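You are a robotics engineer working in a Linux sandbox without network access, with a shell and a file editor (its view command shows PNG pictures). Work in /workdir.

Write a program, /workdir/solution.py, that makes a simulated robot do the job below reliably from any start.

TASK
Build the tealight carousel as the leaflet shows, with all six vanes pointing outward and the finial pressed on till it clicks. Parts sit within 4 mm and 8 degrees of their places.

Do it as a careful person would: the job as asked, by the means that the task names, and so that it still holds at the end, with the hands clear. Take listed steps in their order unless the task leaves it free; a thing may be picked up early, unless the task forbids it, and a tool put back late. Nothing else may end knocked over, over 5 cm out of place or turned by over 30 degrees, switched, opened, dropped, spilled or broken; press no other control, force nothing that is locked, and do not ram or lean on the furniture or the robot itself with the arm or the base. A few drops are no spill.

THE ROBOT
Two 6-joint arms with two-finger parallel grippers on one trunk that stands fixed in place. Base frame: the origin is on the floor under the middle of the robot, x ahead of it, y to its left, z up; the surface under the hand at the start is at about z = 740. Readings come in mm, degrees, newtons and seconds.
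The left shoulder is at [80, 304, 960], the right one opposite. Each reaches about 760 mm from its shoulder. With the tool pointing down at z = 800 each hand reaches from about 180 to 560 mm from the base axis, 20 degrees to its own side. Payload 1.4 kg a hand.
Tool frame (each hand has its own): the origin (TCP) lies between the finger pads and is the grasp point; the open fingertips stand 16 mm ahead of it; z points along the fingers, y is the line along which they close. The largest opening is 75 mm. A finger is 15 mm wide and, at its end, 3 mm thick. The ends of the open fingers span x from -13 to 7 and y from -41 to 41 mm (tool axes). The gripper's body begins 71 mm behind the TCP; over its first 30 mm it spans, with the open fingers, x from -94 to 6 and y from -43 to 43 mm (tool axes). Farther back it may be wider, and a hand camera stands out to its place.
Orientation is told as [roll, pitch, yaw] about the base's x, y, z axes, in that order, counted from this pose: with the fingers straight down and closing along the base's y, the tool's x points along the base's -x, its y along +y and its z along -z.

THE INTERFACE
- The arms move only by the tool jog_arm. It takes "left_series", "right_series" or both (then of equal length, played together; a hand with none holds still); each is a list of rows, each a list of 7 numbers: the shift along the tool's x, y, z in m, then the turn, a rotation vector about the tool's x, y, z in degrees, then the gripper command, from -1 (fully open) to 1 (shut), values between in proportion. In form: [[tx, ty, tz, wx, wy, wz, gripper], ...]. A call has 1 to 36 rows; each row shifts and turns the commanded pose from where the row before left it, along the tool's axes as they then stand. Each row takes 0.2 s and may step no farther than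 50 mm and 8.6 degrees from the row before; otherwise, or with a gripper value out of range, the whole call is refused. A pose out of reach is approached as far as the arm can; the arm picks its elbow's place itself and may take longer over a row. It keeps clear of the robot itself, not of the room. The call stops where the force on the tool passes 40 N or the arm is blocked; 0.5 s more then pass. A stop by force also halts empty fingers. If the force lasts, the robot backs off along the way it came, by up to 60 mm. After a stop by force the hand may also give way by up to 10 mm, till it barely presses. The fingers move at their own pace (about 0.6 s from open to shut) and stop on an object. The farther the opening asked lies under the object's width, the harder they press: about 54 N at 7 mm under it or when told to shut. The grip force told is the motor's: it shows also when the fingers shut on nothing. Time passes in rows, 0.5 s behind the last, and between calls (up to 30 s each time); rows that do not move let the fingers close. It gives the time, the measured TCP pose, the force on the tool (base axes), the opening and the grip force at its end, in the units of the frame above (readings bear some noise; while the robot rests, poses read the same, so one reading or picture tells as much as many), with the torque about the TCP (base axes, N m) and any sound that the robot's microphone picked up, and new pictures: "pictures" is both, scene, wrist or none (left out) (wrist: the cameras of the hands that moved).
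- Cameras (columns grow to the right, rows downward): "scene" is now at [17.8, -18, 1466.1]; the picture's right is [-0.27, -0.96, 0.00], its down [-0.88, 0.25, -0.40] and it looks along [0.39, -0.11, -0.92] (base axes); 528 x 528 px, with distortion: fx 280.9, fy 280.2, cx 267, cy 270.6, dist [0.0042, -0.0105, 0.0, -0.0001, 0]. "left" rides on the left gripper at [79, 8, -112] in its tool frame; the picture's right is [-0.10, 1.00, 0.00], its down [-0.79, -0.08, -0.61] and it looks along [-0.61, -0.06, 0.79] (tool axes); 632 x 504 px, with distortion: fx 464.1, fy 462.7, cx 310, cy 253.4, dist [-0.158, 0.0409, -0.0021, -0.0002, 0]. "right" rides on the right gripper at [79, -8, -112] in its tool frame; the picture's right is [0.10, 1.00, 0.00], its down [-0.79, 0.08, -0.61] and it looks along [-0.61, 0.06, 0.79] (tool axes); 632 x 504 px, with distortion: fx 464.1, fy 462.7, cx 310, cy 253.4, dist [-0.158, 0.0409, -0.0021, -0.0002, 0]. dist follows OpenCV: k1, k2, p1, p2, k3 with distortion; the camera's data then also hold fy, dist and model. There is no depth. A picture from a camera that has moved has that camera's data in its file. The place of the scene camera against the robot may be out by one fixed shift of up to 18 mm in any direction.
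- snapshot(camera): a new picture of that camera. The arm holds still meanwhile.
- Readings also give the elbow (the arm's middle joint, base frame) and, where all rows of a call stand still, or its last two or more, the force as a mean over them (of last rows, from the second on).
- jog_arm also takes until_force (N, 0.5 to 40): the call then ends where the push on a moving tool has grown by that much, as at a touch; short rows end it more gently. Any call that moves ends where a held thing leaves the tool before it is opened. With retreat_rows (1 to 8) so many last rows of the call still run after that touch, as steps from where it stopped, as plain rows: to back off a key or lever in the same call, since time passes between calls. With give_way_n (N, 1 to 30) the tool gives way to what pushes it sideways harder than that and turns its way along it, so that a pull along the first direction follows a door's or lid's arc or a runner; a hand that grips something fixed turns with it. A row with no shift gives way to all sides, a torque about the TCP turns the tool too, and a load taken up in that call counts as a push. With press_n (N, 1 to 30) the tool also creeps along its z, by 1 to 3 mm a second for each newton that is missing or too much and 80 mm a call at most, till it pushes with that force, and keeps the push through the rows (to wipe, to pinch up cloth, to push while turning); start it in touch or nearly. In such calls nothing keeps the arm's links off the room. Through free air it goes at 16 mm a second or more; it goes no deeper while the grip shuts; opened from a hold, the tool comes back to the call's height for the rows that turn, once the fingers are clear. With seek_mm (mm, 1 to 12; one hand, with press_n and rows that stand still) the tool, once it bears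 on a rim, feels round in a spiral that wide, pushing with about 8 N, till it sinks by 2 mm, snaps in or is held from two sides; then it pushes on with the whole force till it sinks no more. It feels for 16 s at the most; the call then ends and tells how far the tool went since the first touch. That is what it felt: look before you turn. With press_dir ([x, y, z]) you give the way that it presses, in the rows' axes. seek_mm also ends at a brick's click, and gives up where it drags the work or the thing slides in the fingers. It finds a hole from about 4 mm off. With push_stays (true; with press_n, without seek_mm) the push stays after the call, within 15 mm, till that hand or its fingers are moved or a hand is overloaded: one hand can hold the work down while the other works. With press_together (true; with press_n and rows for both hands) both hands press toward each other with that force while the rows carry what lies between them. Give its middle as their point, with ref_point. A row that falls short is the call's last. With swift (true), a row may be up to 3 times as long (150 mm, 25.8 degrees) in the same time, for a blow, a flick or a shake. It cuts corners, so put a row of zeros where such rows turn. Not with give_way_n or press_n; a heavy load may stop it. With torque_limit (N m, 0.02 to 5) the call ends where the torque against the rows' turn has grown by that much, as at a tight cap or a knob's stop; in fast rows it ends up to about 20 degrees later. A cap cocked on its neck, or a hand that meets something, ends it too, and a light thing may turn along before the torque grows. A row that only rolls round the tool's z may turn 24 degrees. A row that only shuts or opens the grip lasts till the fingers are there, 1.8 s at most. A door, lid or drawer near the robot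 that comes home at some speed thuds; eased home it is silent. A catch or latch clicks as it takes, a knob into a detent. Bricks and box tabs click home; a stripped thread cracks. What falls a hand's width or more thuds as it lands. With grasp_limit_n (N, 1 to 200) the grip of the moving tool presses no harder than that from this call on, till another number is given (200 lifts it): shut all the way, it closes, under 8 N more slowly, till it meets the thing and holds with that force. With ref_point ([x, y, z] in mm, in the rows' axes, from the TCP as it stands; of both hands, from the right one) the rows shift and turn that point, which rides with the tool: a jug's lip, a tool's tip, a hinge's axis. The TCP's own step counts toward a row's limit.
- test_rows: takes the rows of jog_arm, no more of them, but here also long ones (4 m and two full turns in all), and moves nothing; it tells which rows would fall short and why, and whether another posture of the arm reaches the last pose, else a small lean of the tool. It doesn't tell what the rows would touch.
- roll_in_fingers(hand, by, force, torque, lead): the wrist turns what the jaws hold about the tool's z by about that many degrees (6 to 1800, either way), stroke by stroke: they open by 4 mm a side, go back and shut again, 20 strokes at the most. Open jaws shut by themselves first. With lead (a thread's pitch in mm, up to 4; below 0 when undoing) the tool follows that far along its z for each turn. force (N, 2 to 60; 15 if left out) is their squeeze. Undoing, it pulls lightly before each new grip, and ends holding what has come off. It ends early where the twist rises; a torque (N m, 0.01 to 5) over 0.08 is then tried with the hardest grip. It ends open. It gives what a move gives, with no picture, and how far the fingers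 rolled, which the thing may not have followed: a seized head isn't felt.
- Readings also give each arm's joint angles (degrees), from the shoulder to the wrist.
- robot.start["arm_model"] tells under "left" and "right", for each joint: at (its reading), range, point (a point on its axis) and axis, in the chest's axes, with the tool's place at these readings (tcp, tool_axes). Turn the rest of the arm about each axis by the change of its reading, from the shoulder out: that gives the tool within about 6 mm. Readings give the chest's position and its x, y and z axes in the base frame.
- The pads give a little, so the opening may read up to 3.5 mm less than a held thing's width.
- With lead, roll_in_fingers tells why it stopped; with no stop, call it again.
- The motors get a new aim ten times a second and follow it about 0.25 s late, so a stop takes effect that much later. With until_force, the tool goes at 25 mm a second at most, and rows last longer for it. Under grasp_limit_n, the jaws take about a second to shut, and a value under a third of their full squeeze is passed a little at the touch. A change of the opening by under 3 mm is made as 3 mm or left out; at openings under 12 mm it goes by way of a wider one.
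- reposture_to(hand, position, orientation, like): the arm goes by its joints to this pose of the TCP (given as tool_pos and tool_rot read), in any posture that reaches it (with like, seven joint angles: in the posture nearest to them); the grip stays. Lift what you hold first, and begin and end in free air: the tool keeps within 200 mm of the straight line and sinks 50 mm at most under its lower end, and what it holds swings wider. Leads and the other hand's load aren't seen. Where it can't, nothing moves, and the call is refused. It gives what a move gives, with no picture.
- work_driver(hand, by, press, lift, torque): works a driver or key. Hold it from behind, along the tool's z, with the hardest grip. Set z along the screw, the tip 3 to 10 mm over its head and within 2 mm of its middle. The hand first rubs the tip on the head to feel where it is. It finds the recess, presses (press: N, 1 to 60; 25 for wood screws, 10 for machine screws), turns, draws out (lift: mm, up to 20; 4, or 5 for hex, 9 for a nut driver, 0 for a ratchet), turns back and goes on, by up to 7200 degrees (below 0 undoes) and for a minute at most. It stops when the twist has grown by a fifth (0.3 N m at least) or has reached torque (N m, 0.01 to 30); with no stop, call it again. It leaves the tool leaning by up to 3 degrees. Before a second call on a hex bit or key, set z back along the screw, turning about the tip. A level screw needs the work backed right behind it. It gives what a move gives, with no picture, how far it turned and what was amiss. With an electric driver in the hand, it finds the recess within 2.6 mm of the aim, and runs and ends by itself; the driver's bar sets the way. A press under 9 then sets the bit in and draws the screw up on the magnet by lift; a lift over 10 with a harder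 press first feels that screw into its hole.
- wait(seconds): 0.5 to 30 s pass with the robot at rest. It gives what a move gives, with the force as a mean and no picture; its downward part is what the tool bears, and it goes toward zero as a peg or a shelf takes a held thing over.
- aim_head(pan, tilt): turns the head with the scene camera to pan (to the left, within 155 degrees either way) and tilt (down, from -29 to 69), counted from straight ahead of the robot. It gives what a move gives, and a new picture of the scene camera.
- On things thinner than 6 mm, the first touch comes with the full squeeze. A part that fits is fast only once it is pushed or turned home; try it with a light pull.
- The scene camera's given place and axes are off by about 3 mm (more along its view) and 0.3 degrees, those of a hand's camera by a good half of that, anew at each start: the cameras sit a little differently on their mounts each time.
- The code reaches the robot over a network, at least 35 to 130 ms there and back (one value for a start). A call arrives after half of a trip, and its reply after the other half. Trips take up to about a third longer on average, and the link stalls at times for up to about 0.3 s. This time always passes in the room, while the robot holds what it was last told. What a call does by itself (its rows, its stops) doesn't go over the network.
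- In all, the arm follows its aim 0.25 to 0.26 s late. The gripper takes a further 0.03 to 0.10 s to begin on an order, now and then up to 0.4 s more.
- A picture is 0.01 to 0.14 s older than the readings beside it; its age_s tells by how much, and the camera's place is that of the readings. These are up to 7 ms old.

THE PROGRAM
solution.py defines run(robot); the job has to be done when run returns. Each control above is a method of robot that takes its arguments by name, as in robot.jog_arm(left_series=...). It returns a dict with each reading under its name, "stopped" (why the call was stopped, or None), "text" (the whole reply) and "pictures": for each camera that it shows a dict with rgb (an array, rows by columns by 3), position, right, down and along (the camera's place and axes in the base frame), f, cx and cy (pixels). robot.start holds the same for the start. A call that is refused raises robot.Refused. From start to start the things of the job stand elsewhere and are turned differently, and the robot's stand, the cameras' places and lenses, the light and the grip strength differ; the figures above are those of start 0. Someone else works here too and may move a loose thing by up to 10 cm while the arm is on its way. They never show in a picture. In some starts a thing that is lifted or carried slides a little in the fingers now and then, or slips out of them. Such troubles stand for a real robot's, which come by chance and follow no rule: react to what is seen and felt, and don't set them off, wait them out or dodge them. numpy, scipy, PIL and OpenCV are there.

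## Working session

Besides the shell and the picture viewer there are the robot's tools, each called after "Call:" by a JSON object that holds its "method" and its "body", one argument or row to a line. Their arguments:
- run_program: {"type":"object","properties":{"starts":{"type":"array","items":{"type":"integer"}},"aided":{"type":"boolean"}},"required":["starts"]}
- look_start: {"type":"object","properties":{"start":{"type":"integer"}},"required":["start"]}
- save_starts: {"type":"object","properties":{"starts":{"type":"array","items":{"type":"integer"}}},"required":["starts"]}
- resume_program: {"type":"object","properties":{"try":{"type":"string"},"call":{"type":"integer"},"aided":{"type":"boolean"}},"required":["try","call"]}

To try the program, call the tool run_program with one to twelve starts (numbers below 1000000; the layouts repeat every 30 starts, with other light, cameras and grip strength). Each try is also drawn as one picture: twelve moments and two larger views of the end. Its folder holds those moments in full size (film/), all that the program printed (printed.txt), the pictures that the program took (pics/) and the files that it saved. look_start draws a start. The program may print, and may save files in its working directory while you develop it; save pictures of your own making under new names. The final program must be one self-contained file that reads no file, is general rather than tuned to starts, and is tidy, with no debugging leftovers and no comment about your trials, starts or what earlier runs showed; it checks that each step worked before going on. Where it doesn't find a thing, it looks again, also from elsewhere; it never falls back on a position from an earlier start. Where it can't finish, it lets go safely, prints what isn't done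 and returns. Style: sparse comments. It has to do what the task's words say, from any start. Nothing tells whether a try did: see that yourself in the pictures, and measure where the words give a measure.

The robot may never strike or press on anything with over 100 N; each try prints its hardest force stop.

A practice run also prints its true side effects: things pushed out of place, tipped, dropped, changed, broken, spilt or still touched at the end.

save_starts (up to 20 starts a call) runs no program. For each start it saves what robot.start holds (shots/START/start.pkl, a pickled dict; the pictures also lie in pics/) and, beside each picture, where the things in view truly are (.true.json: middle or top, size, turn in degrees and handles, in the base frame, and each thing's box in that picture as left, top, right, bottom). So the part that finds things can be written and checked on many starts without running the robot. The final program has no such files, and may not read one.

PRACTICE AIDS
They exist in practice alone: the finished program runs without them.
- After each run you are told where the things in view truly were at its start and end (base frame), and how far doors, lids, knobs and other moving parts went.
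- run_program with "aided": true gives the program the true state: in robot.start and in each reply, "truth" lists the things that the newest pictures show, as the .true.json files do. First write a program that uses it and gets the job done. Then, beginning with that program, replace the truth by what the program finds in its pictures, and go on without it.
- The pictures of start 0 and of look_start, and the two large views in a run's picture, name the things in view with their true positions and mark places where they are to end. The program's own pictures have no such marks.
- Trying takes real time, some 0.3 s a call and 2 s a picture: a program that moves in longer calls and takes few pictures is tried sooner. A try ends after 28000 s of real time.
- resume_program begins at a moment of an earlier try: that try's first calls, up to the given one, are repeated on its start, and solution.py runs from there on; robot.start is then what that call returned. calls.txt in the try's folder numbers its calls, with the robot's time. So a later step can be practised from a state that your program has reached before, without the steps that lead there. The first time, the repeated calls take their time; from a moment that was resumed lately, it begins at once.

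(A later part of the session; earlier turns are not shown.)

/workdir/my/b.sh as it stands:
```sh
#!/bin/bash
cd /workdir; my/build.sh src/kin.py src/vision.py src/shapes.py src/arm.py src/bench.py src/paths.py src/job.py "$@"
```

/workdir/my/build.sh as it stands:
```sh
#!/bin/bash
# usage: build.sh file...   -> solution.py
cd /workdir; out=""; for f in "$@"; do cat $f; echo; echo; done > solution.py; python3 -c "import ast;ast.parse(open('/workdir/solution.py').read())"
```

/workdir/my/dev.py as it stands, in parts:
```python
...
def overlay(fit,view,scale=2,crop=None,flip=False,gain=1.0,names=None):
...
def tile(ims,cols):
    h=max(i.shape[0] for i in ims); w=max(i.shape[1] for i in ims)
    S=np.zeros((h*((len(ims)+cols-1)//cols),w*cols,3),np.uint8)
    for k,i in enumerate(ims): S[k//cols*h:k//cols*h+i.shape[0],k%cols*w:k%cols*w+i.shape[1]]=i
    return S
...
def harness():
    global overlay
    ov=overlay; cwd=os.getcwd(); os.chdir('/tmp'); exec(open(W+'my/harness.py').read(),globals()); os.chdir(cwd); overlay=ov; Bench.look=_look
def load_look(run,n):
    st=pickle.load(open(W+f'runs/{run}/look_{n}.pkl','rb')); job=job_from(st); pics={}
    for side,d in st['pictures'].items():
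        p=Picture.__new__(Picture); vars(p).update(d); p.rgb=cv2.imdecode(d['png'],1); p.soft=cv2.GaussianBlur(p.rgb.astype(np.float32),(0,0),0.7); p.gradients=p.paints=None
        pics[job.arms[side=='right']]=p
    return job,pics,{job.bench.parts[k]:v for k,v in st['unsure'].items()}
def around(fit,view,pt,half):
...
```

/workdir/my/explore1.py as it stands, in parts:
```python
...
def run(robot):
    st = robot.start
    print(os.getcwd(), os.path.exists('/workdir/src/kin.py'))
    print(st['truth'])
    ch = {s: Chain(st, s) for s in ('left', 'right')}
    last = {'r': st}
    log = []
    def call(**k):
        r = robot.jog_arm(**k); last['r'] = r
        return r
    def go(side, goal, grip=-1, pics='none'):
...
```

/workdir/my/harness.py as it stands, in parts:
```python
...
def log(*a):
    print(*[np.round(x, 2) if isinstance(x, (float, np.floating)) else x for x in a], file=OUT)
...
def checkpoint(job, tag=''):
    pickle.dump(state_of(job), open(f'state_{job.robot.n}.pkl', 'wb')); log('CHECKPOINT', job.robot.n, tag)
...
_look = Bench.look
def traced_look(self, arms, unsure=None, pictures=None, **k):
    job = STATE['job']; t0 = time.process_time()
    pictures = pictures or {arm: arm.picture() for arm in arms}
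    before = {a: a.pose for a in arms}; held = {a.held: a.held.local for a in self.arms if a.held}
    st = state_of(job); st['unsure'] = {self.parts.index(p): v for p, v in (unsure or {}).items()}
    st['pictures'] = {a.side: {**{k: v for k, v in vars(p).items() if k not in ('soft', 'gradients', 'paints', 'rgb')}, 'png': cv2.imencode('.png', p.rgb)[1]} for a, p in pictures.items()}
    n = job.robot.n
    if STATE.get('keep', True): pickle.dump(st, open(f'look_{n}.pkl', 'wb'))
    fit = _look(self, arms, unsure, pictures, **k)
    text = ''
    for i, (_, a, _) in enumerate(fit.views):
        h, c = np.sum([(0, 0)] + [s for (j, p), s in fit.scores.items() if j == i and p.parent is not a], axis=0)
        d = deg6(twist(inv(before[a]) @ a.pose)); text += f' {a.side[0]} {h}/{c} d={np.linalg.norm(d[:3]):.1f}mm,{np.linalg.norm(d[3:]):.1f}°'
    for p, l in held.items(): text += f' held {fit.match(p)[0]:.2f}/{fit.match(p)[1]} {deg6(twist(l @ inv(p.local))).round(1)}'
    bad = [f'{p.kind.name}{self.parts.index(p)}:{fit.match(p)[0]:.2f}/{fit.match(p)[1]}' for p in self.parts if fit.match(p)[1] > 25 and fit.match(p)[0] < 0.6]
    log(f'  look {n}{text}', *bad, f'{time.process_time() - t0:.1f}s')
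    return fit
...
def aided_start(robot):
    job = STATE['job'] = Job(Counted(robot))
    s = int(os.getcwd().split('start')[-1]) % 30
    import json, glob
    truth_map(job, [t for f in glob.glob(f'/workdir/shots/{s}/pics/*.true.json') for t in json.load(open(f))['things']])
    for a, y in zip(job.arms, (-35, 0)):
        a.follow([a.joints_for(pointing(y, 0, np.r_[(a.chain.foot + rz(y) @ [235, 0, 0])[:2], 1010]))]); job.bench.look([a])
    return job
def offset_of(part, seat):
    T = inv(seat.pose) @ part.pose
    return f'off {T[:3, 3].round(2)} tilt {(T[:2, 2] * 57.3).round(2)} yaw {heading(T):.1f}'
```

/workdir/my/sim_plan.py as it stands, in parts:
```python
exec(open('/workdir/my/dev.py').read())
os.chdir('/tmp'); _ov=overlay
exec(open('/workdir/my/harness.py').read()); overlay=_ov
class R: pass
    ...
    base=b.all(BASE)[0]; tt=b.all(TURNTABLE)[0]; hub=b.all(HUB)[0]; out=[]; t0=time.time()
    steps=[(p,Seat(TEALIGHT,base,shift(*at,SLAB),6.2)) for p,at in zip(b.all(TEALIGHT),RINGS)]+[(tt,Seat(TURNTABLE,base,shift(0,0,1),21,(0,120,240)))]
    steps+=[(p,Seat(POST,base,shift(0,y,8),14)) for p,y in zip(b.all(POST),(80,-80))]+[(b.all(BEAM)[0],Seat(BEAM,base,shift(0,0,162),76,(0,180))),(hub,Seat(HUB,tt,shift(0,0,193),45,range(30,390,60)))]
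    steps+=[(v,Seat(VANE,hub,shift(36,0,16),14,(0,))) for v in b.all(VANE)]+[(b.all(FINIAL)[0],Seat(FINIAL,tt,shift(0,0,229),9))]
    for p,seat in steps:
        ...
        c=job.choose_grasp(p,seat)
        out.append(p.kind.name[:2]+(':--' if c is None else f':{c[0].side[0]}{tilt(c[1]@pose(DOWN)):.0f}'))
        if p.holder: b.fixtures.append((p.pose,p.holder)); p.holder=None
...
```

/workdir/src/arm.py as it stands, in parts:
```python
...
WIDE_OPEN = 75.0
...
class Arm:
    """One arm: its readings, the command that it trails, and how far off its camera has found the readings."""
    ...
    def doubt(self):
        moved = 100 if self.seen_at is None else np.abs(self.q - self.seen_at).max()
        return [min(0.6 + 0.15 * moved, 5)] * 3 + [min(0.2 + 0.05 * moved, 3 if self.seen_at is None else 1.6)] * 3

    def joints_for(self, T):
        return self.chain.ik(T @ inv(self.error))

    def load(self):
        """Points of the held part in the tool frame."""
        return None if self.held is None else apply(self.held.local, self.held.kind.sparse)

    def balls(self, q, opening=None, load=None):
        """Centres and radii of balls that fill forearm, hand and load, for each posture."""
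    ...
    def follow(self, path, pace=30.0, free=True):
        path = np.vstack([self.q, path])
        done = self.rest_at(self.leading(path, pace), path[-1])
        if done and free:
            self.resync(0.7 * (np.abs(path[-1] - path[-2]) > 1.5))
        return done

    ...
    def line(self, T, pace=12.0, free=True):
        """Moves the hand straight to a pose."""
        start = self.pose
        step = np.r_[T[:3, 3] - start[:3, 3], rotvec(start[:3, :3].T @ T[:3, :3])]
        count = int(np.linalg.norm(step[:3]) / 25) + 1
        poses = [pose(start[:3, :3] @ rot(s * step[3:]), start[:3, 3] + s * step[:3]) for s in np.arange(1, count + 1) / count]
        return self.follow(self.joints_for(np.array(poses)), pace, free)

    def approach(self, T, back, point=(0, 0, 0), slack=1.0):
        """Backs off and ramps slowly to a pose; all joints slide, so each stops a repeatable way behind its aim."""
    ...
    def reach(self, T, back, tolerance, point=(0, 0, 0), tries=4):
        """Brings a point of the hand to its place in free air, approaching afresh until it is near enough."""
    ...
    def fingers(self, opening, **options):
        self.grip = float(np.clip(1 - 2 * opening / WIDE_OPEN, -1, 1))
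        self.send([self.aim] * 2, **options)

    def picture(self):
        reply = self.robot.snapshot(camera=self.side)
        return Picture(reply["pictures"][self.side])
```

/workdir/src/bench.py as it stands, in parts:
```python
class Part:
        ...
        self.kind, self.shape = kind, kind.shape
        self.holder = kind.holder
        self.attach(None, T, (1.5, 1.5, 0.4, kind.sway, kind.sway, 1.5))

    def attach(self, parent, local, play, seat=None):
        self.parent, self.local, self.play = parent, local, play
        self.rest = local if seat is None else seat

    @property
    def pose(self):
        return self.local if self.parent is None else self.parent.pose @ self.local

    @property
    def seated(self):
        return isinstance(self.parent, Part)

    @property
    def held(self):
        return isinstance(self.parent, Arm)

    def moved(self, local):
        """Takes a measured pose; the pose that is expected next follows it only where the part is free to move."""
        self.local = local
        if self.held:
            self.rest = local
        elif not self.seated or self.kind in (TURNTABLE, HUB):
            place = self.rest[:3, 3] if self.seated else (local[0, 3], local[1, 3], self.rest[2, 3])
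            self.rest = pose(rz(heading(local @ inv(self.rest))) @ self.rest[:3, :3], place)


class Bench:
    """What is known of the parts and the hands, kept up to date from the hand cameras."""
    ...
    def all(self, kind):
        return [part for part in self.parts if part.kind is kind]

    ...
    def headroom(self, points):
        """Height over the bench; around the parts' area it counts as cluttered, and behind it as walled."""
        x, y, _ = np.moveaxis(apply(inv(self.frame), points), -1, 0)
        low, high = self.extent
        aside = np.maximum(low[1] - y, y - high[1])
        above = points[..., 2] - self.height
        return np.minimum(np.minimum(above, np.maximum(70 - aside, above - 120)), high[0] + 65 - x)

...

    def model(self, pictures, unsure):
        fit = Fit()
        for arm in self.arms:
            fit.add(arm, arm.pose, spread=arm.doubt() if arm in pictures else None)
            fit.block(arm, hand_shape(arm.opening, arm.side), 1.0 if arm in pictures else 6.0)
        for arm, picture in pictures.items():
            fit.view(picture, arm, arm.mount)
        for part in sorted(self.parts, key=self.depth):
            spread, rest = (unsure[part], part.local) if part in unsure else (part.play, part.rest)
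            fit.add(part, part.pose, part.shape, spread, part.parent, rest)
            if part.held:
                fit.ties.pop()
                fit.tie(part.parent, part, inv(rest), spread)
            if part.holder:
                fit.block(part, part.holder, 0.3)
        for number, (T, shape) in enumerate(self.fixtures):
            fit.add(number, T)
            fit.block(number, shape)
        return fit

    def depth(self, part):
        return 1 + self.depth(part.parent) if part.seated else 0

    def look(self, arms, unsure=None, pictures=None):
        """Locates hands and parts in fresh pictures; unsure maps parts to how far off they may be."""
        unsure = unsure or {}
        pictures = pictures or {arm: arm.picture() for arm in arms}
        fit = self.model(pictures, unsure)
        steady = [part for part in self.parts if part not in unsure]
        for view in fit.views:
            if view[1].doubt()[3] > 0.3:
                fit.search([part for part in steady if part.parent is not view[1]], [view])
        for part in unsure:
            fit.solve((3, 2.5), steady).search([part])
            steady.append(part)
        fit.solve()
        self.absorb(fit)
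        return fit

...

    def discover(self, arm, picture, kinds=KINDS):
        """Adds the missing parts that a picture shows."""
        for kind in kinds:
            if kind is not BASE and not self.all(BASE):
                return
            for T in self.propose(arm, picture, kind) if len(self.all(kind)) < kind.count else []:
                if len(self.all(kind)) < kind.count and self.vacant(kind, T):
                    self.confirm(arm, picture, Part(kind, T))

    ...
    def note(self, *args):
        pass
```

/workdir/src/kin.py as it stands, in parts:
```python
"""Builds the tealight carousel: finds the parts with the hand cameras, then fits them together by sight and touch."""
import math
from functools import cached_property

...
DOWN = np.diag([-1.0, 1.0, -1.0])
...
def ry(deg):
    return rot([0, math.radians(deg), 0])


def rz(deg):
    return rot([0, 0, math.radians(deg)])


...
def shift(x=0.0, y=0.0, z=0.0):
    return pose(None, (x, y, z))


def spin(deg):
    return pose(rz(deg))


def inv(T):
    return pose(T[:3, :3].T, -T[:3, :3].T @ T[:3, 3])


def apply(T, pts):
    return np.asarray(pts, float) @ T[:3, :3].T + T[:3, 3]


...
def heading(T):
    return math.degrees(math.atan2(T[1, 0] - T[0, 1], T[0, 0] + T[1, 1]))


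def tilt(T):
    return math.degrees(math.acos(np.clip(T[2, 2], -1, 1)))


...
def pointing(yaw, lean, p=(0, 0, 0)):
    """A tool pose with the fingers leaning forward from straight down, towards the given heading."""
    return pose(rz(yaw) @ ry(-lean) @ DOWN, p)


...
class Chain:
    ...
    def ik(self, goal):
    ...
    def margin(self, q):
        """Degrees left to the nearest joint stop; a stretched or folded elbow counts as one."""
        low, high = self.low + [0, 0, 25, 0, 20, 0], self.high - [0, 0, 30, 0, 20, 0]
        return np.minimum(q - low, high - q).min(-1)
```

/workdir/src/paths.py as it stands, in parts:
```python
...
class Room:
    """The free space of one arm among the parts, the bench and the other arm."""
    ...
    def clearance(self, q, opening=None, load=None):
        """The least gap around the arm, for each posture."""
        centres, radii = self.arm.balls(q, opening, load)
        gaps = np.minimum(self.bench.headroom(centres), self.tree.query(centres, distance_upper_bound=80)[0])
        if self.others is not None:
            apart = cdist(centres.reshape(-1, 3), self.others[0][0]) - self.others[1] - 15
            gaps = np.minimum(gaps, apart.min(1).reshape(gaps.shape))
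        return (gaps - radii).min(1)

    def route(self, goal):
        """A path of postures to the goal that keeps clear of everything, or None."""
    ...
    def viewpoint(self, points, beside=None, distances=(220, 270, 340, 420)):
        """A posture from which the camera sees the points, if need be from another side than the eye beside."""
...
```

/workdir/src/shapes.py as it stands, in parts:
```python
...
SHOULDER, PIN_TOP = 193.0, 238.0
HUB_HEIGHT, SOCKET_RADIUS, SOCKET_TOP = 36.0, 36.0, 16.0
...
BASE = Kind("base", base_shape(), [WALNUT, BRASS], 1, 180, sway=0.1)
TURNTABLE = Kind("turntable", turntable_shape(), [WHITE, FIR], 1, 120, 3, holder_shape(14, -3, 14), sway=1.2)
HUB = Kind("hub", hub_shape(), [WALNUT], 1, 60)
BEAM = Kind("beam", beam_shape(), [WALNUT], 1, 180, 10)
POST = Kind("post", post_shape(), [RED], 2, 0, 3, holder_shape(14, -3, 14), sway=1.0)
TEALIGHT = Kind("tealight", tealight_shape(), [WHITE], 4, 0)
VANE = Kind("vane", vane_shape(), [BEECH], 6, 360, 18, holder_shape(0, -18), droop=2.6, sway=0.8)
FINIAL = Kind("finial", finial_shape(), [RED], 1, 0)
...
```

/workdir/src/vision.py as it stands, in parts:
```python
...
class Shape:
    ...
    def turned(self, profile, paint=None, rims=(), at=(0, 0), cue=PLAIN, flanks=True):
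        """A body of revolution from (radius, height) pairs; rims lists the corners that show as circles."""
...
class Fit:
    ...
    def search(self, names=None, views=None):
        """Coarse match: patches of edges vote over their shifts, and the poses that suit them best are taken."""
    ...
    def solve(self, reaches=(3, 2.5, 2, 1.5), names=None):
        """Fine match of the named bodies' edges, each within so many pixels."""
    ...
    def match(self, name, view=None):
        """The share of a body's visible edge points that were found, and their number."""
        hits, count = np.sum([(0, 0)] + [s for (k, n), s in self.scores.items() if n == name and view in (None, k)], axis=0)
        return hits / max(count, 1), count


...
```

Call:
{"method": "run_program", "body": {
  "starts": [0],
  "aided": true
}}

```text
start 0: the program ran to its end; ended at 10 s after 91 calls; force stops 0; side effects: none; picture: runs/013_start0/film.png
truly, at the start (base frame, mm): carousel base middle [479.0, -201.0, 763.0], turned -87.0 degrees; tree turntable middle [482.0, 130.0, 871.0], turned -87.0 degrees; tealight middle [330.0, -43.0, 757.0], turned -87.0 degrees; tealight middle [327.0, 28.0, 757.0], turned -87.0 degrees; tealight middle [402.0, -40.0, 757.0], turned -87.0 degrees; tealight middle [398.0, 32.0, 757.0], turned -87.0 degrees; turned post middle [328.0, 102.0, 836.0], turned -87.0 degrees; turned post middle [325.0, 161.0, 836.0], turned -87.0 degrees; top beam middle [617.0, -454.0, 765.0], turned -87.0 degrees; spoked hub middle [519.0, -4.0, 767.0], turned -77.0 degrees; fan vane middle [375.0, -387.0, 769.0], turned 3.0 degrees; fan vane middle [379.0, -467.0, 769.0], turned 3.0 degrees; fan vane middle [383.0, -546.0, 769.0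], turned 3.0 degrees; fan vane middle [499.0, -380.0, 769.0], turned 3.0 degrees; fan vane middle [504.0, -460.0, 769.0], turned 3.0 degrees; fan vane middle [508.0, -540.0, 769.0], turned 3.0 degrees
truly, at the end (base frame, mm): carousel base middle [479.0, -201.0, 763.0], turned -87.0 degrees; tree turntable middle [482.0, 130.0, 871.0], turned -87.0 degrees; tealight middle [330.0, -43.0, 757.0], turned -87.0 degrees; tealight middle [327.0, 28.0, 757.0], turned -87.0 degrees; tealight middle [402.0, -40.0, 757.0], turned -87.0 degrees; tealight middle [398.0, 32.0, 757.0], turned -87.0 degrees; turned post middle [328.0, 102.0, 836.0], turned -87.0 degrees; turned post middle [325.0, 161.0, 836.0], turned -87.0 degrees; top beam middle [617.0, -454.0, 765.0], turned -87.0 degrees; spoked hub middle [519.0, -4.0, 767.0], turned -77.0 degrees; fan vane middle [375.0, -387.0, 769.0], turned 3.0 degrees; fan vane middle [379.0, -467.0, 769.0], turned 3.0 degrees; fan vane middle [383.0, -546.0, 769.0], turned 3.0 degrees; fan vane middle [499.0, -380.0, 769.0], turned 3.0 degrees; fan vane middle [504.0, -460.0, 769.0], turned 3.0 degrees; fan vane middle [508.0, -540.0, 769.0], turned 3.0 degrees
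```

```bash
cd /workdir && cat runs/013_start0/out.txt
```

```text
TEXT every row is in reach ['stopped', 'text', 'every row is in reach', 'truth', 'pictures']
TEXT right hand would fall short: row 1 (row 1: the arm would meet the robot's body; short by 13.0 mm and 1.0 degrees; no clear posture reaches the last pose from here; it does with the tool turned by [-10.0, 11.0, -4.0] degrees about the base axes) ['stopped', 'text', 'right hand would fall short', 'truth', 'pictures']
260 -220 0:ok(17,137,26) 10:ok(9,147,15) 15:ok(5,151,10) 20:BODY(2,156,4) 25:BODY(-1,160,-2) 30:BODY(-3,165,-8) 35:BODY(-5,169,-16)
290 -220 0:ok(21,130,28) 10:ok(14,140,17) 15:ok(10,145,11) 20:BODY(7,150,4) 25:BODY(5,154,-2) 30:BODY(3,159,-9) 35:BODY(2,163,-17)
320 -220 0:ok(26,123,31) 10:ok(19,133,19) 15:ok(15,138,12) 20:ok(12,143,6) 25:ok(10,148,-2) 30:ok(8,153,-9) 35:ok(7,157,-17)
350 -220 0:ok(31,115,35) 10:ok(23,126,21) 15:ok(20,131,14) 20:ok(17,136,7) 25:ok(15,141,-0) 30:ok(13,146,-8) 35:ok(12,151,-16)
260 -300 0:ok(14,141,25) 10:ok(6,150,14) 15:BODY(2,155,8) 20:BODY(-2,160,2) 25:BODY(-6,165,-4) 30:BODY(-8,169,-11) 35:BODY(-10,174,-19)
290 -300 0:ok(19,133,27) 10:ok(11,143,15) 15:ok(8,148,9) 20:BODY(4,153,2) 25:BODY(1,158,-5) 30:BODY(-1,163,-12) 35:BODY(-2,168,-21)
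320 -300 0:ok(24,125,30) 10:ok(17,136,17) 15:ok(13,141,11) 20:ok(10,146,4) 25:ok(7,151,-4) 30:ok(5,157,-12) 35:ok(4,161,-21)
350 -300 0:ok(29,117,33) 10:ok(22,128,20) 15:ok(18,134,13) 20:ok(15,139,6) 25:ok(13,145,-2) 30:ok(11,150,-10) 35:ok(9,155,-19)
260 -380 0:ok(17,137,26) 10:ok(9,147,15) 15:BODY(5,151,10) 20:BODY(2,156,4) 25:BODY(-1,160,-2) 30:BODY(-3,165,-8) 35:BODY(-5,169,-16)
290 -380 0:ok(21,130,28) 10:ok(14,140,17) 15:ok(10,145,11) 20:BODY(7,150,4) 25:BODY(5,154,-2) 30:BODY(3,159,-9) 35:BODY(2,163,-17)
320 -380 0:ok(26,123,31) 10:ok(19,133,19) 15:ok(15,138,12) 20:ok(12,143,6) 25:ok(10,148,-2) 30:ok(8,153,-9) 35:ok(7,157,-17)
350 -380 0:ok(31,115,35) 10:ok(23,126,21) 15:ok(20,131,14) 20:ok(17,136,7) 25:ok(15,141,-0) 30:ok(13,146,-8) 35:ok(12,151,-16)
600 [ 0.01 62.18 28.37 69.45 90.    0.01] every row is in reach
TEXT right hand would fall short: row 1 (row 1: the arm can't take that pose from this posture; short by 8.0 mm and 0.0 degrees; no clear posture reaches the last pose from here; it does with the tool turned by [10.0, -11.0, 4.0] degrees about the base axes) ['stopped', 'text', 'right hand would fall short', 'truth', 'pictures']
610 [ 0.01 69.7  13.77 76.53 90.    0.01] right hand would fall short: row 1 (row 1: the arm can't take that pose from this posture; short by 8.0 mm and 0.0 degrees; no clear posture reaches t
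620 [ 0.01 70.08 13.77 76.16 90.    0.01] right hand would fall short: row 1 (row 1: the arm can't take that pose from this posture; short by 25.0 mm and 1.0 degrees; no clear posture reaches 
625 [ 0.01 70.26 13.77 75.97 90.    0.01] right hand would fall short: row 1 (row 1: the arm can't take that pose from this posture; short by 33.0 mm and 2.0 degrees; no clear posture reaches 
630 [ 0.01 70.44 13.77 75.79 90.    0.01] right hand would fall short: row 1 (row 1: the arm can't take that pose from this posture; short by 41.0 mm and 2.0 degrees; no clear posture reaches 
635 [ 0.01 70.61 13.77 75.62 90.    0.01] right hand would fall short: row 1 (row 1: the arm can't take that pose from this posture; short by 51.0 mm and 2.0 degrees; no clear posture reaches 
640 [ 0.01 70.79 13.77 75.44 90.    0.01] right hand would fall short: row 1 (row 1: the arm can't take that pose from this posture; short by 58.0 mm and 2.0 degrees; no clear posture reaches 
```

```bash
cd /workdir && python3 - <<'E'
p='/workdir/src/kin.py'; s=open(p).read()
s=s.replace("self.high - [0, 0, 30, 0, 20, 0]","self.high - [0, 0, 8, 0, 20, 0]").replace("a stretched or folded elbow counts as one","a stretched elbow counts as one")
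open(p,'w').write(s)
p='/workdir/src/bench.py'; s=open(p).read()
a=s.index("    def look(self"); b=s.index("    def discover(self")
s=s[:a]+'''    def look(self, arms, unsure=None, focus=(), pictures=None):
        """Locates hands and parts in fresh pictures; unsure maps parts to how far off they may be."""
        unsure = unsure or {}
        pictures = pictures or {arm: arm.picture() for arm in arms}
        fit = self.locate(pictures, unsure)
        amiss = [part for part in self.parts if (part.held or part in focus or part in unsure) and self.missed(fit, part, 0.6)]
        astray = [arm for arm in pictures if self.sighting(fit, arm)[0] < 0.55 and self.sighting(fit, arm)[1] > 60]
        if amiss or astray:
            wider = self.locate(pictures, {**unsure, **{part: part.leeway for part in amiss}}, astray)
            fit = max(fit, wider, key=lambda f: sum(hits - 0.3 * count for hits, count in f.scores.values()))
        self.absorb(fit)
        return fit

    def locate(self, pictures, unsure, astray=()):
        fit = self.model(pictures, unsure, astray)
        steady = [part for part in self.parts if part not in unsure and not part.held]
        for view in fit.views:
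            if view[1].doubt()[3] > 0.25 or view[1] in astray:
                fit.search(steady, [view])
        for part in sorted(set(self.parts) - set(steady), key=lambda part: (self.depth(part), self.parts.index(part))):
            fit.solve((3, 2.5), steady).search([part])
            steady.append(part)
        return fit.solve()

    def absorb(self, fit):
        sighted = [arm for arm in self.arms if self.sighting(fit, arm)[0] > 0.5 and self.sighting(fit, arm)[1] > 70]
        for arm in self.arms:
            if arm in sighted or (arm.partner in sighted and arm.held and self.found(fit, arm.held)):
                arm.error, arm.seen_at = inv(arm.read) @ fit.poses[arm], arm.q
        for part in self.parts:
            if self.found(fit, part) and (sighted or part.held):
                part.moved(fit.poses[part] if part.parent is None else inv(fit.poses[part.parent]) @ fit.poses[part])

    @staticmethod
    def sighting(fit, arm):
        """The share of the standing parts' edges that an arm's camera has found, and their number."""
        scores = [score for (k, part), score in fit.scores.items() if fit.views[k][1] is arm and not part.held]
        hits, count = np.sum([(0, 0)] + scores, axis=0)
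        return hits / max(count, 1), count

    @staticmethod
    def found(fit, part):
        share, count = fit.match(part)
        return share > 0.5 and count > 12

    @staticmethod
    def missed(fit, part, least=0.4):
        share, count = fit.match(part)
        return share < least and count > 20

'''+s[b:]
s=s.replace("def model(self, pictures, unsure):","def model(self, pictures, unsure, astray=()):")
s=s.replace("spread=arm.doubt() if arm in pictures else None)","spread=(7, 7, 7, 2.5, 2.5, 2.5) if arm in astray else arm.doubt() if arm in pictures else None)")
s=s.replace('''    def moved(self, local):''','''    @property
    def leeway(self):
        """How far the part may have got from its place unnoticed, in mm and degrees."""
        if self.held:
            return 4, 0.8, 4, 2, 8, 5
        return (1, 1, 3, 1.5, 1.5, 20) if self.seated else (7, 7, 0.6, 1.5, 1.5, 10)

    def moved(self, local):''')
s=s.replace('''        return np.minimum(np.minimum(above, np.maximum(70 - aside, above - 120)), high[0] + 65 - x)''','''        trunk = np.hypot(np.maximum(points[..., 0] - 152, 0), np.maximum(points[..., 2] - 835, 0)) - 6
        return np.min([above, np.maximum(70 - aside, above - 120), high[0] + 65 - x, trunk], axis=0)''')
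s=s.replace('"""Height over the bench; around the parts\' area it counts as cluttered, and behind it as walled."""','"""The gap to the bench and the robot\'s trunk; beside the parts counts as cluttered, behind them as walled."""')
open(p,'w').write(s)
p='/workdir/my/harness.py'; s=open(p).read()
s=s.replace("def traced_look(self, arms, unsure=None, pictures=None, **k):","def traced_look(self, arms, unsure=None, focus=(), pictures=None, **k):")
s=s.replace("fit = _look(self, arms, unsure, pictures, **k)","fit = _look(self, arms, unsure, focus, pictures, **k)")
s=s.replace("    st['pictures'] =","    st['focus'] = [self.parts.index(p) for p in focus]\n    st['pictures'] =")
s=s.replace("if j == i and p.parent is not a]","if j == i and not p.held]")
open(p,'w').write(s)
p='/workdir/my/dev.py'; s=open(p).read()
s=s.replace("    return job,pics,{job.bench.parts[k]:v for k,v in st['unsure'].items()}","    return job,dict(arms=list(pics),pictures=pics,unsure={job.bench.parts[k]:v for k,v in st['unsure'].items()},focus=[job.bench.parts[k] for k in st.get('focus',[])])")
open(p,'w').write(s)
E
cat > my/show.py <<'E'
exec(open('/workdir/my/dev.py').read()); harness()
run=sys.argv[1]; ims=[]
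for n in sys.argv[2:]:
    job,k=load_look(run,int(n)); fit=job.bench.look(**k)
    ims+=[overlay(fit,v,1,flip=True) for v in fit.views]
cv2.imwrite(W+'my/a.png',tile(ims,min(3,len(ims))))
E
cat > src/job.py <<'E'
class Trouble(Exception):
    pass


class Grip:
    """How a kind of part is held: which point of the fingers meets it at what height, and from which sides."""

    def __init__(self, depth, height, width, leans, best, force=200, lift=30, hover=(70, 0), spare=26,
                 turns=range(0, 360, 10), offsets=(0,), sways=(0,)):
        self.width, self.force, self.lift, self.hover, self.opening = width, force, lift, hover, min(width + spare, 60)
        self.poses, self.costs = [], []
        for turn, lean, offset, sway in itertools.product(turns, leans, offsets, sways):
            pinch = shift(0, offset, height(lean) if callable(height) else height) @ pose(ry(sway))
            self.poses.append(pinch @ pointing(turn, lean) @ shift(0.3 * (10 - depth), 0, -depth))
            self.costs.append(0.4 * abs(lean - best) + 0.5 * abs(sway))
        self.poses, self.costs = np.array(self.poses), np.array(self.costs)

    def before(self, grasp, share=1.0):
        return shift(z=share * self.hover[1]) @ grasp @ shift(z=-share * self.hover[0])


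def below(top):
    """The lowest grip on a long part that leaves its top clear of the gripper's body."""
    return lambda lean: top + 8 - 64 / math.cos(math.radians(lean))


GRIPS = {
    TEALIGHT: Grip(12, 13.8, 38, range(0, 45, 5), 10, force=25),
    TURNTABLE: Grip(2, below(PIN_TOP), 8.8, range(10, 55, 5), 15, lift=40),
    POST: Grip(2, 126, 14, range(10, 50, 5), 15, lift=40),
    BEAM: Grip(10, 6, 26, range(-20, 45, 10), 10, hover=(20, 45), spare=18, turns=(-90, 90), offsets=(-30, 30), sways=range(-30, 31, 5)),
    HUB: Grip(7, 30, 22, range(0, 45, 5), 15),
    VANE: Grip(8, 12, 13, range(0, 45, 5), 15, lift=40, hover=(15, 45), turns=(0,)),
    FINIAL: Grip(7, 15, 19, range(10, 50, 5), 15),
}


class Seat:
    """Where a part belongs on another, the heights at which it has to pass a rim, and how it may be turned."""

    def __init__(self, kind, parent, local, gates, turns=range(0, 360, 10), play=(0.2, 0.2, 0.3, 0.5, 0.5, 1)):
        self.kind, self.parent, self.local, self.gates, self.play = kind, parent, local, gates, play
        self.depth = gates[0]
        self.turns = np.array([spin(turn) for turn in turns])

    @property
    def pose(self):
        return self.local if self.parent is None else self.parent.pose @ self.local

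    def offset(self, part):
        return (inv(self.pose) @ part.pose)[:3, 3]


class Job:
    def __init__(self, robot):
        self.robot = robot
        self.arms = [Arm(robot, side) for side in ("left", "right")]
        self.arms[0].partner, self.arms[1].partner = self.arms[::-1]
        self.bench = Bench(self.arms)

    def travel(self, arm, goal):
        path = Room(self.bench, arm).route(goal)
        if path is None:
            self.park(arm.partner)
            path = Room(self.bench, arm).route(goal)
        if path is None or not arm.follow(path):
            raise Trouble(f"the {arm.side} arm found no way")

    def park(self, arm):
        swing = 25 if arm.side == "left" else -25
        goal = arm.chain.ik(pointing(swing, 10, np.r_[(arm.chain.foot + rz(swing) @ [230, 0, 0])[:2], self.bench.height + 300]))
        if np.abs(goal - arm.q).max() > 3:
            path = Room(self.bench, arm).route(goal)
            if path is None or not arm.follow(path):
                raise Trouble(f"the {arm.side} arm found no way back")

    def make_way(self, arm, poses):
        """Parks the other arm if it is near to these poses of the hand."""
        if Room(self.bench, arm).apart(*arm.balls(arm.joints_for(poses), WIDE_OPEN, arm.load())).min() < 15:
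            self.park(arm.partner)

    def ease(self, arm, poses):
        """The cost of each series of hand poses for the arm's joints; infinite where one is out of reach."""
        q = arm.joints_for(poses).reshape(*poses.shape[:-2], 6)
        margin = arm.chain.margin(q).min(0)
        return np.where(margin > 4, np.maximum(20 - margin, 0) + 0.12 * (np.abs(q[0, ..., 5]) + np.abs(q[0, ..., 4] - 90)), np.inf)

    def clear(self, room, poses, opening):
        q = room.arm.joints_for(poses)
        return room.clearance(np.vstack([q, (q[0] + q[1:]) / 2]), opening).min()

    def placings(self, seat, grasps):
        """For each turn in the seat and each grasp: the hand's pose when seated, hovering and drawn back."""
        seated = (seat.pose @ seat.turns)[:, None] @ grasps
        return np.array([seated, shift(z=seat.depth + 24) @ seated, seated @ shift(z=-40)])

    def choose_grasp(self, part, seat, at=None):
        """The cost, arm and grasp that suit both the part's place and its seat best, or None."""
        grip, options = GRIPS[part.kind], []
        grasps = (part.pose if at is None else at) @ grip.poses
        picks = np.array([grasps, shift(z=grip.lift) @ grasps, grip.before(grasps)])
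        for arm in self.arms:
            costs = self.ease(arm, picks) + grip.costs
            usable = np.nonzero(np.isfinite(costs))[0]
            if len(usable):
                places = self.placings(seat, grip.poses[usable])
                totals = self.ease(arm, places) + costs[usable]
                room = Room(self.bench, arm, [part], alone=True)
                options += [(totals[t, k], room, usable[k], places[:, t, k]) for t, k in zip(*np.nonzero(np.isfinite(totals)))]
        best, gaps, tried = None, {}, 0
        for cost, room, k, places in sorted(options, key=lambda option: option[0]):
            if tried > 250 or (best and best[0] < cost):
                break
            if (room, k) not in gaps:
                gaps[room, k] = self.clear(room, picks[:, k], grip.opening)
            if gaps[room, k] > 0:
                tried += 1
                gap = min(gaps[room, k], self.clear(room, places, grip.width + 12))
                if gap > 0 and (best is None or cost + 2 * max(6 - gap, 0) < best[0]):
                    best = cost + 2 * max(6 - gap, 0), room.arm, grip.poses[k]
        return best

    def choose_turn(self, arm, seat):
        places = self.placings(seat, inv(arm.held.local)[None])[:, :, 0]
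        costs, room = self.ease(arm, places), Room(self.bench, arm, alone=True)
        for k in np.nonzero(np.isfinite(costs))[0]:
            costs[k] += 3 * max(8 - self.clear(room, places[:, k], arm.opening + 12), 0)
        if not np.isfinite(costs.min()):
            raise Trouble("its seat is out of reach")
        return seat.turns[np.argmin(costs)]

    def pick(self, arm, part, grasp):
        grip, bench = GRIPS[part.kind], self.bench
        arm.fingers(grip.opening)
        self.make_way(arm, np.array([part.pose @ grasp, shift(z=grip.lift) @ part.pose @ grasp]))
        self.travel(arm, arm.joints_for(grip.before(part.pose @ grasp)))
        bench.look([arm], focus=[part])
        arm.line(grip.before(part.pose @ grasp, 0.4))
        bench.look([arm], focus=[part])
        arm.reach(part.pose @ grasp, grip.before(part.pose @ grasp, 0.35), 1.6)
        bench.look([arm], focus=[part])
        local = inv(arm.pose) @ part.pose
        arm.fingers(0, grasp_limit_n=grip.force)
        if part.holder:
            bench.fixtures.append((part.pose, part.holder))
            part.holder = None
        local[1, 3] -= apply(local, grasp[:3, 3])[1]
        arm.held = part
        part.attach(arm, local, (0.5, 0.15, 0.5, 0.3, 0.7, 0.4))
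        arm.line(shift(z=grip.lift) @ arm.pose, pace=6)
        bench.look([arm], {part: (1.5, 0.4, 1.5, 1.5, 3, 2)})

    def watch(self, arm, points):
        """Brings the other hand's camera to where it sees the points from the side."""
        other = arm.partner
        goal = Room(self.bench, other).viewpoint(points, (arm.pose @ arm.mount)[:3, 3])
        if goal is None:
            return [arm]
        if other.opening < WIDE_OPEN - 3:
            other.fingers(WIDE_OPEN)
        if np.abs(goal - other.q).max() > 3:
            self.travel(other, goal)
        return [arm, other]

    def hand_at(self, arm, seat, turn, height, trim=(0, 0, 0)):
        return seat.pose @ shift(*trim) @ shift(z=height) @ turn @ inv(arm.held.local)

    def hover(self, arm, seat):
        part = arm.held
        turn = self.choose_turn(arm, seat)
        self.make_way(arm, np.array([self.hand_at(arm, seat, turn, height) for height in (0, seat.depth + 24)]))
        self.travel(arm, arm.joints_for(self.hand_at(arm, seat, turn, seat.depth + 26)))
        ring = np.array([rz(a) @ [14, 0, z] for a in range(0, 360, 45) for z in (seat.depth + 2, seat.depth + 12)])
        eyes = self.watch(arm, apply(seat.pose, ring))
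        self.bench.look(eyes, focus=self.under(seat))
        return turn, eyes

    def under(self, seat):
        return [] if seat.parent is None else [seat.parent]

    def enter(self, arm, seat, turn, eyes):
        """Taps the part lightly on its seat, correcting by sight, until it slips in."""
        part, trim = arm.held, np.zeros(3)
        hand = lambda height: self.hand_at(arm, seat, turn, seat.depth + height, trim)
        arm.reach(hand(6), hand(23), 1.3, part.local[:3, 3], 3)
        self.bench.look(eyes, focus=self.under(seat))
        for attempt in range(8):
            arm.approach(hand(-4), hand(14), part.local[:3, 3])
            arm.note('tap', seat.offset(part) - [0, 0, seat.depth], arm.force)
            self.bench.look(eyes, focus=self.under(seat))
            offset = seat.offset(part)
            arm.note('seen', offset - [0, 0, seat.depth])
            if offset[2] < seat.depth - 1.8:
                return True
            trim[:2] -= np.clip(0.5 * offset[:2], -1, 1)
        return False

    def sink(self, arm, seat, turn, until=0):
        part = arm.held
        for _ in range(14):
            before = seat.offset(part)[2]
            arm.line(self.hand_at(arm, seat, turn, max(before - 8, until - 1.5)), pace=3, free=False)
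            now = seat.offset(part)
            arm.note('sink', now, arm.force)
            if now[2] < until + 1 or now[2] > before - 1:
                break

    def release(self, arm, seat, turn):
        part = arm.held
        arm.fingers(arm.opening + 14)
        arm.held = None
        part.attach(seat.parent, seat.local @ turn, seat.play)
E
python3 - <<'E'
p='/workdir/src/kin.py'; s=open(p).read()
s=s.replace("import math\n","import itertools\nimport math\n",1)
open(p,'w').write(s)
p='/workdir/src/paths.py'; s=open(p).read()
s=s.replace('''        if self.others is not None:
            apart = cdist(centres.reshape(-1, 3), self.others[0][0]) - self.others[1] - 15
            gaps = np.minimum(gaps, apart.min(1).reshape(gaps.shape))
        return (gaps - radii).min(1)
''','''        gaps = (gaps - radii).min(1)
        return gaps if self.others is None else np.minimum(gaps, self.apart(centres, radii))

    def apart(self, centres, radii):
        gaps = (cdist(centres.reshape(-1, 3), self.others[0][0]) - self.others[1]).min(1)
        return (gaps.reshape(len(centres), -1) - radii).min(1) - 15
''')
open(p,'w').write(s)
p='/workdir/my/sim_plan.py'; s=open(p).read()
s=s.replace(",6.2))",",[6.2]))").replace("shift(0,0,1),21,","shift(0,0,8),[14],").replace(",14))",",[14]))").replace(",76,",",[84],").replace(",45,",",[45],").replace(",14,(0,)",",[14],(0,)").replace(",9))",",[9]))").replace("194","201")
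s=s.replace("f':{c[0].side[0]}{tilt(c[1]@pose(DOWN)):.0f}'","f':{c[1].side[0]}{tilt(c[2]@pose(DOWN)):.0f}'+(f'/{np.degrees(np.arcsin(c[2][2,1])):.0f}' if p.kind is BEAM else '')")
s=s.replace("zip(b.all(POST),(80,-80))","zip(b.all(POST),(-80,80))")
open(p,'w').write(s)
E
python3 my/sim_plan.py 0 1 2 4 9 12 13 19 20 22 24 28
```

```text
0 [ 479. -201.] te:r10 te:r15 te:r10 te:r10 tu:r45 po:r15 po:r25 be:r22/20 hu:r30 va:r25 va:r25 va:r25 va:r30 va:r25 va:r25 fi:r45 1s
1 [ 466. -201.] te:r10 te:r10 te:r10 te:r10 tu:r45 po:r20 po:r30 be:r20/20 hu:r30 va:r25 va:r25 va:r25 va:r25 va:r25 va:r25 fi:r45 1s
2 [ 460. -205.] te:r10 te:r10 te:r10 te:r10 tu:r45 po:r15 po:r25 be:r20/20 hu:r30 va:r25 va:r25 va:r25 va:r25 va:r25 va:r25 fi:r40 1s
4 [ 464. -127.] te:r10 te:r15 te:r10 te:r15 tu:l40 po:r30 po:l25 be:r22/-20 hu:r30 va:r25 va:r25 va:r30 va:r30 va:r30 va:r30 fi:l45 1s
9 [ 517. -187.] te:r15 te:r25 te:r10 te:r15 tu:r50 po:r25 po:r35 be:r25/-25 hu:r30 va:r35 va:r35 va:r35 va:r35 va:r35 va:r35 fi:-- 1s
12 [ 461. -165.] te:r10 te:r10 te:r10 te:r10 tu:l45 po:r25 po:l30 be:r22/-20 hu:r30 va:r25 va:r25 va:r25 va:r25 va:r25 va:r25 fi:r45 1s
13 [ 513. -204.] te:r15 te:r20 te:r10 te:r10 tu:r50 po:r20 po:r30 be:r22/-20 hu:r30 va:r30 va:r30 va:r30 va:r30 va:r30 va:r30 fi:-- 1s
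19 [470. -43.] te:r15 te:r25 te:r20 te:l10 tu:l30 po:r45 po:l15 be:r18/15 hu:l40 va:r35 va:r35 va:r35 va:r35 va:r35 va:r35 fi:l40 1s
20 [ 411. -176.] te:r10 te:r10 te:r10 te:r10 tu:r40 po:r15 po:r25 be:r15/15 hu:r25 va:r15 va:r15 va:r15 va:r20 va:r20 va:r20 fi:r35 1s
22 [ 516. -165.] te:r15 te:r25 te:r10 te:r20 tu:l50 po:r30 po:l40 be:r22/-20 hu:r35 va:r35 va:r35 va:r35 va:r35 va:r35 va:r35 fi:-- 1s
24 [ 517. -179.] te:r15 te:r25 te:r10 te:r15 tu:r50 po:r25 po:l40 be:r22/-20 hu:r35 va:r35 va:r35 va:r35 va:r35 va:r35 va:r35 fi:-- 1s
28 [ 467. -171.] te:r10 te:r15 te:r10 te:r10 tu:r50 po:r20 po:l35 be:r22/-20 hu:r30 va:r25 va:r25 va:r25 va:r25 va:r25 va:r25 fi:r45 1s
```

```bash
cd /workdir && python3 - <<'E'
p='/workdir/src/job.py'; s=open(p).read()
a=s.index("    def enter(self"); b=s.index("    def sink(self")
s=s[:a]+'''    def enter(self, arm, seat, turn, eyes, gate):
        """Taps the part lightly on a rim, correcting by sight, until it slips past."""
        part, trim, first = arm.held, np.zeros(3), gate == seat.depth
        hand = lambda height: self.hand_at(arm, seat, turn, gate + height, trim)
        if first:
            arm.reach(hand(6), hand(23), 1.3, part.local[:3, 3], 3)
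        else:
            self.sink(arm, seat, turn, gate + 8)
        self.bench.look(eyes, focus=self.under(seat))
        for attempt in range(8):
            arm.approach(hand(-4), hand(14), part.local[:3, 3], 1.0 if first else 0.3)
            arm.note('tap', seat.offset(part) - [0, 0, gate], arm.force)
            self.bench.look(eyes, focus=self.under(seat))
            offset = seat.offset(part)
            arm.note('seen', offset_of(part, seat))
            if offset[2] < gate - 1.8:
                return True
            trim[:2] -= np.clip(0.5 * offset[:2], -1, 1)
        return False

'''+s[b:]
s+='''
    def turn_hub(self, arm, hub, vane, by):
        """Swings the hub round with the open fingers on both sides of a vane."""
        grip, bench = GRIPS[VANE], self.bench
        axis = hub.parent.pose @ shift(z=SHOULDER)
        forks = shift(z=3) @ vane.pose @ grip.poses
        sweeps = np.array([axis @ spin(angle) @ inv(axis) @ forks for angle in np.linspace(0, by, 7)])
        costs = self.ease(arm, np.concatenate([sweeps, shift(z=30) @ sweeps])) + grip.costs
        if not np.isfinite(costs.min()):
            raise Trouble("the hub can't be turned from here")
        sweep = sweeps[:, np.argmin(costs)]
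        arm.fingers(23)
        self.travel(arm, arm.joints_for(shift(z=28) @ sweep[0]))
        arm.line(sweep[0], pace=4)
        arm.follow(arm.joints_for(sweep[1:]), pace=8, free=False)
        hub.local = hub.rest = hub.rest @ spin(by)
        arm.line(shift(z=30) @ arm.pose, pace=6)
        bench.look(self.arms, {hub: (0.3, 0.3, 0.3, 0.5, 0.5, 10), hub.parent: (0.2, 0.2, 0.2, 0.4, 0.4, 25)})
'''
open(p,'w').write(s)
E
cat > my/exp11.py <<'E'
def put(job, part, seat, release=True):
    b = job.bench
    _, arm, grasp = job.choose_grasp(part, seat); log('GRASP', part.kind.name, arm.side, tilt(grasp @ pose(DOWN)), heading(part.pose @ grasp @ pose(DOWN)))
    job.pick(arm, part, grasp); log('opening', arm.opening); checkpoint(job, 'picked')
    turn, eyes = job.hover(arm, seat); log(offset_of(part, seat), len(eyes))
    for gate in seat.gates:
        if not job.enter(arm, seat, turn, eyes, gate): raise Trouble('no entry')
    job.sink(arm, seat, turn); b.look(eyes); log(offset_of(part, seat))
    if not release: checkpoint(job, 'sunk'); return arm
    job.release(arm, seat, turn); arm.line(arm.pose @ shift(z=-40), pace=8); b.look(eyes, {part: (1, 1, 2, 2, 2, 3)}); log('END', offset_of(part, seat))
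    checkpoint(job, 'done')
    return arm
def run(robot):
    job = aided_start(robot); b = job.bench; base, tt, hub = [b.all(k)[0] for k in (BASE, TURNTABLE, HUB)]
    put(job, tt, Seat(TURNTABLE, base, shift(z=8), [14], (0, 120, 240), (0.2, 0.2, 0.2, 0.4, 0.4, 3)))
    for p, y in zip(b.all(POST), (-80, 80)): put(job, p, Seat(POST, base, shift(0, y, 8), [14]))
    put(job, b.all(BEAM)[0], Seat(BEAM, base, shift(z=162), [84, 39, 14], (0, 180)))
    put(job, hub, Seat(HUB, tt, shift(z=SHOULDER), [45], range(30, 390, 60), (0.2, 0.2, 0.2, 0.5, 0.5, 3)))
    for k, v in enumerate(b.all(VANE)[:2]):
        a = 60 * round((heading(base.pose) + 30 - heading(hub.pose)) / 60)
        arm = put(job, v, Seat(VANE, hub, spin(a) @ shift(SOCKET_RADIUS, 0, SOCKET_TOP), [14], (0,), (0.3, 0.3, 0.3, 1, 2, 1.5)))
        job.turn_hub(arm, hub, v, -60); log('HUB', heading(hub.pose), heading(tt.pose)); checkpoint(job, 'turned')
    put(job, b.all(FINIAL)[0], Seat(FINIAL, tt, shift(z=229), [9]), False)
E
my/b.sh my/harness.py my/exp11.py
```

```text
(no output)
```

Call:
{"method": "run_program", "body": {
  "starts": [1,2],
  "aided": true
}}

```text
start 1: the program ran to its end; ended at 691 s after 300 calls; force stops 0; side effects: carousel finial is still touched; picture: runs/014_start1/film.png
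truly, at the start (base frame, mm): carousel base middle [466.0, -201.0, 763.0], turned -91.0 degrees; tree turntable middle [491.0, 128.0, 871.0], turned -91.0 degrees; tealight middle [329.0, -34.0, 757.0], turned -91.0 degrees; tealight middle [330.0, 38.0, 757.0], turned -91.0 degrees; tealight middle [401.0, -35.0, 757.0], turned -91.0 degrees; tealight middle [402.0, 37.0, 757.0], turned -91.0 degrees; turned post middle [336.0, 111.0, 836.0], turned -91.0 degrees; turned post middle [337.0, 171.0, 836.0], turned -91.0 degrees; top beam middle [586.0, -463.0, 765.0], turned -91.0 degrees; spoked hub middle [519.0, -7.0, 767.0], turned -81.0 degrees; fan vane middle [349.0, -379.0, 769.0], turned -1.0 degrees; fan vane middle [348.0, -459.0, 769.0], turned -1.0 degrees; fan vane middle [346.0, -539.0, 769.0], turned -1.0 degrees; fan vane middle [474.0, -381.0, 769.0], turned -1.0 degrees; fan vane middle [473.0, -461.0, 769.0], turned -1.0 degrees; fan vane middle [471.0, -541.0, 769.0], turned -1.0 degrees
truly, at the end (base frame, mm): carousel base middle [466.0, -201.0, 763.0], turned -91.0 degrees; tree turntable middle [420.0, 4.0, 786.0], turned -18.0 degrees; tealight middle [329.0, -34.0, 757.0], turned -91.0 degrees; tealight middle [330.0, 38.0, 757.0], turned -91.0 degrees; tealight middle [401.0, -35.0, 757.0], turned -91.0 degrees; tealight middle [402.0, 37.0, 757.0], turned -91.0 degrees; turned post middle [465.0, -281.0, 841.0], turned -151.0 degrees; turned post middle [467.0, -122.0, 841.0], turned -131.0 degrees; top beam middle [466.0, -201.0, 917.0], turned -91.0 degrees; spoked hub middle [468.0, -202.0, 941.0], turned -91.0 degrees; fan vane middle [517.0, -162.0, 788.0], turned -169.0 degrees; fan vane middle [643.0, -125.0, 756.0],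 turned -156.0 degrees; fan vane middle [347.0, -539.0, 769.0], turned -1.0 degrees; fan vane middle [474.0, -381.0, 769.0], turned -1.0 degrees; fan vane middle [473.0, -461.0, 769.0], turned -1.0 degrees; fan vane middle [471.0, -541.0, 769.0], turned -1.0 degrees

start 2: the program ran to its end; ended at 668 s after 291 calls; force stops 0; side effects: carousel finial is still touched; picture: runs/014_start2/film.png
truly, at the start (base frame, mm): carousel base middle [460.0, -205.0, 763.0], turned -90.0 degrees; tree turntable middle [480.0, 125.0, 871.0], turned -90.0 degrees; tealight middle [320.0, -40.0, 757.0], turned -90.0 degrees; tealight middle [320.0, 32.0, 757.0], turned -90.0 degrees; tealight middle [392.0, -40.0, 757.0], turned -90.0 degrees; tealight middle [392.0, 32.0, 757.0], turned -90.0 degrees; turned post middle [325.0, 105.0, 836.0], turned -90.0 degrees; turned post middle [325.0, 165.0, 836.0], turned -90.0 degrees; top beam middle [585.0, -465.0, 765.0], turned -90.0 degrees; spoked hub middle [510.0, -10.0, 767.0], turned -80.0 degrees; fan vane middle [347.0, -385.0, 769.0], turned 0.0 degrees; fan vane middle [347.0, -465.0, 769.0], turned 0.0 degrees; fan vane middle [347.0, -545.0, 769.0], turned 0.0 degrees; fan vane middle [472.0, -385.0, 769.0], turned 0.0 degrees; fan vane middle [472.0, -465.0, 769.0], turned 0.0 degrees; fan vane middle [472.0, -545.0, 769.0], turned 0.0 degrees
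truly, at the end (base frame, mm): carousel base middle [460.0, -205.0, 763.0], turned -90.0 degrees; tree turntable middle [461.0, -205.0, 876.0], turned -91.0 degrees; tealight middle [320.0, -40.0, 757.0], turned -90.0 degrees; tealight middle [320.0, 32.0, 757.0], turned -90.0 degrees; tealight middle [392.0, -40.0, 757.0], turned -90.0 degrees; tealight middle [392.0, 32.0, 757.0], turned -90.0 degrees; turned post middle [460.0, -285.0, 841.0], turned -150.0 degrees; turned post middle [460.0, -125.0, 841.0], turned -130.0 degrees; top beam middle [460.0, -205.0, 917.0], turned -90.0 degrees; spoked hub middle [461.0, -205.0, 967.0], turned 149.0 degrees; fan vane middle [460.0, -278.0, 965.0], turned -91.0 degrees; fan vane middle [523.0, -243.0, 965.0], turned -31.0 degrees; fan vane middle [347.0, -545.0, 769.0], turned 0.0 degrees; fan vane middle [472.0, -385.0, 769.0], turned 0.0 degrees; fan vane middle [472.0, -465.0, 769.0], turned 0.0 degrees; fan vane middle [472.0, -545.0, 769.0], turned 0.0 degrees
```

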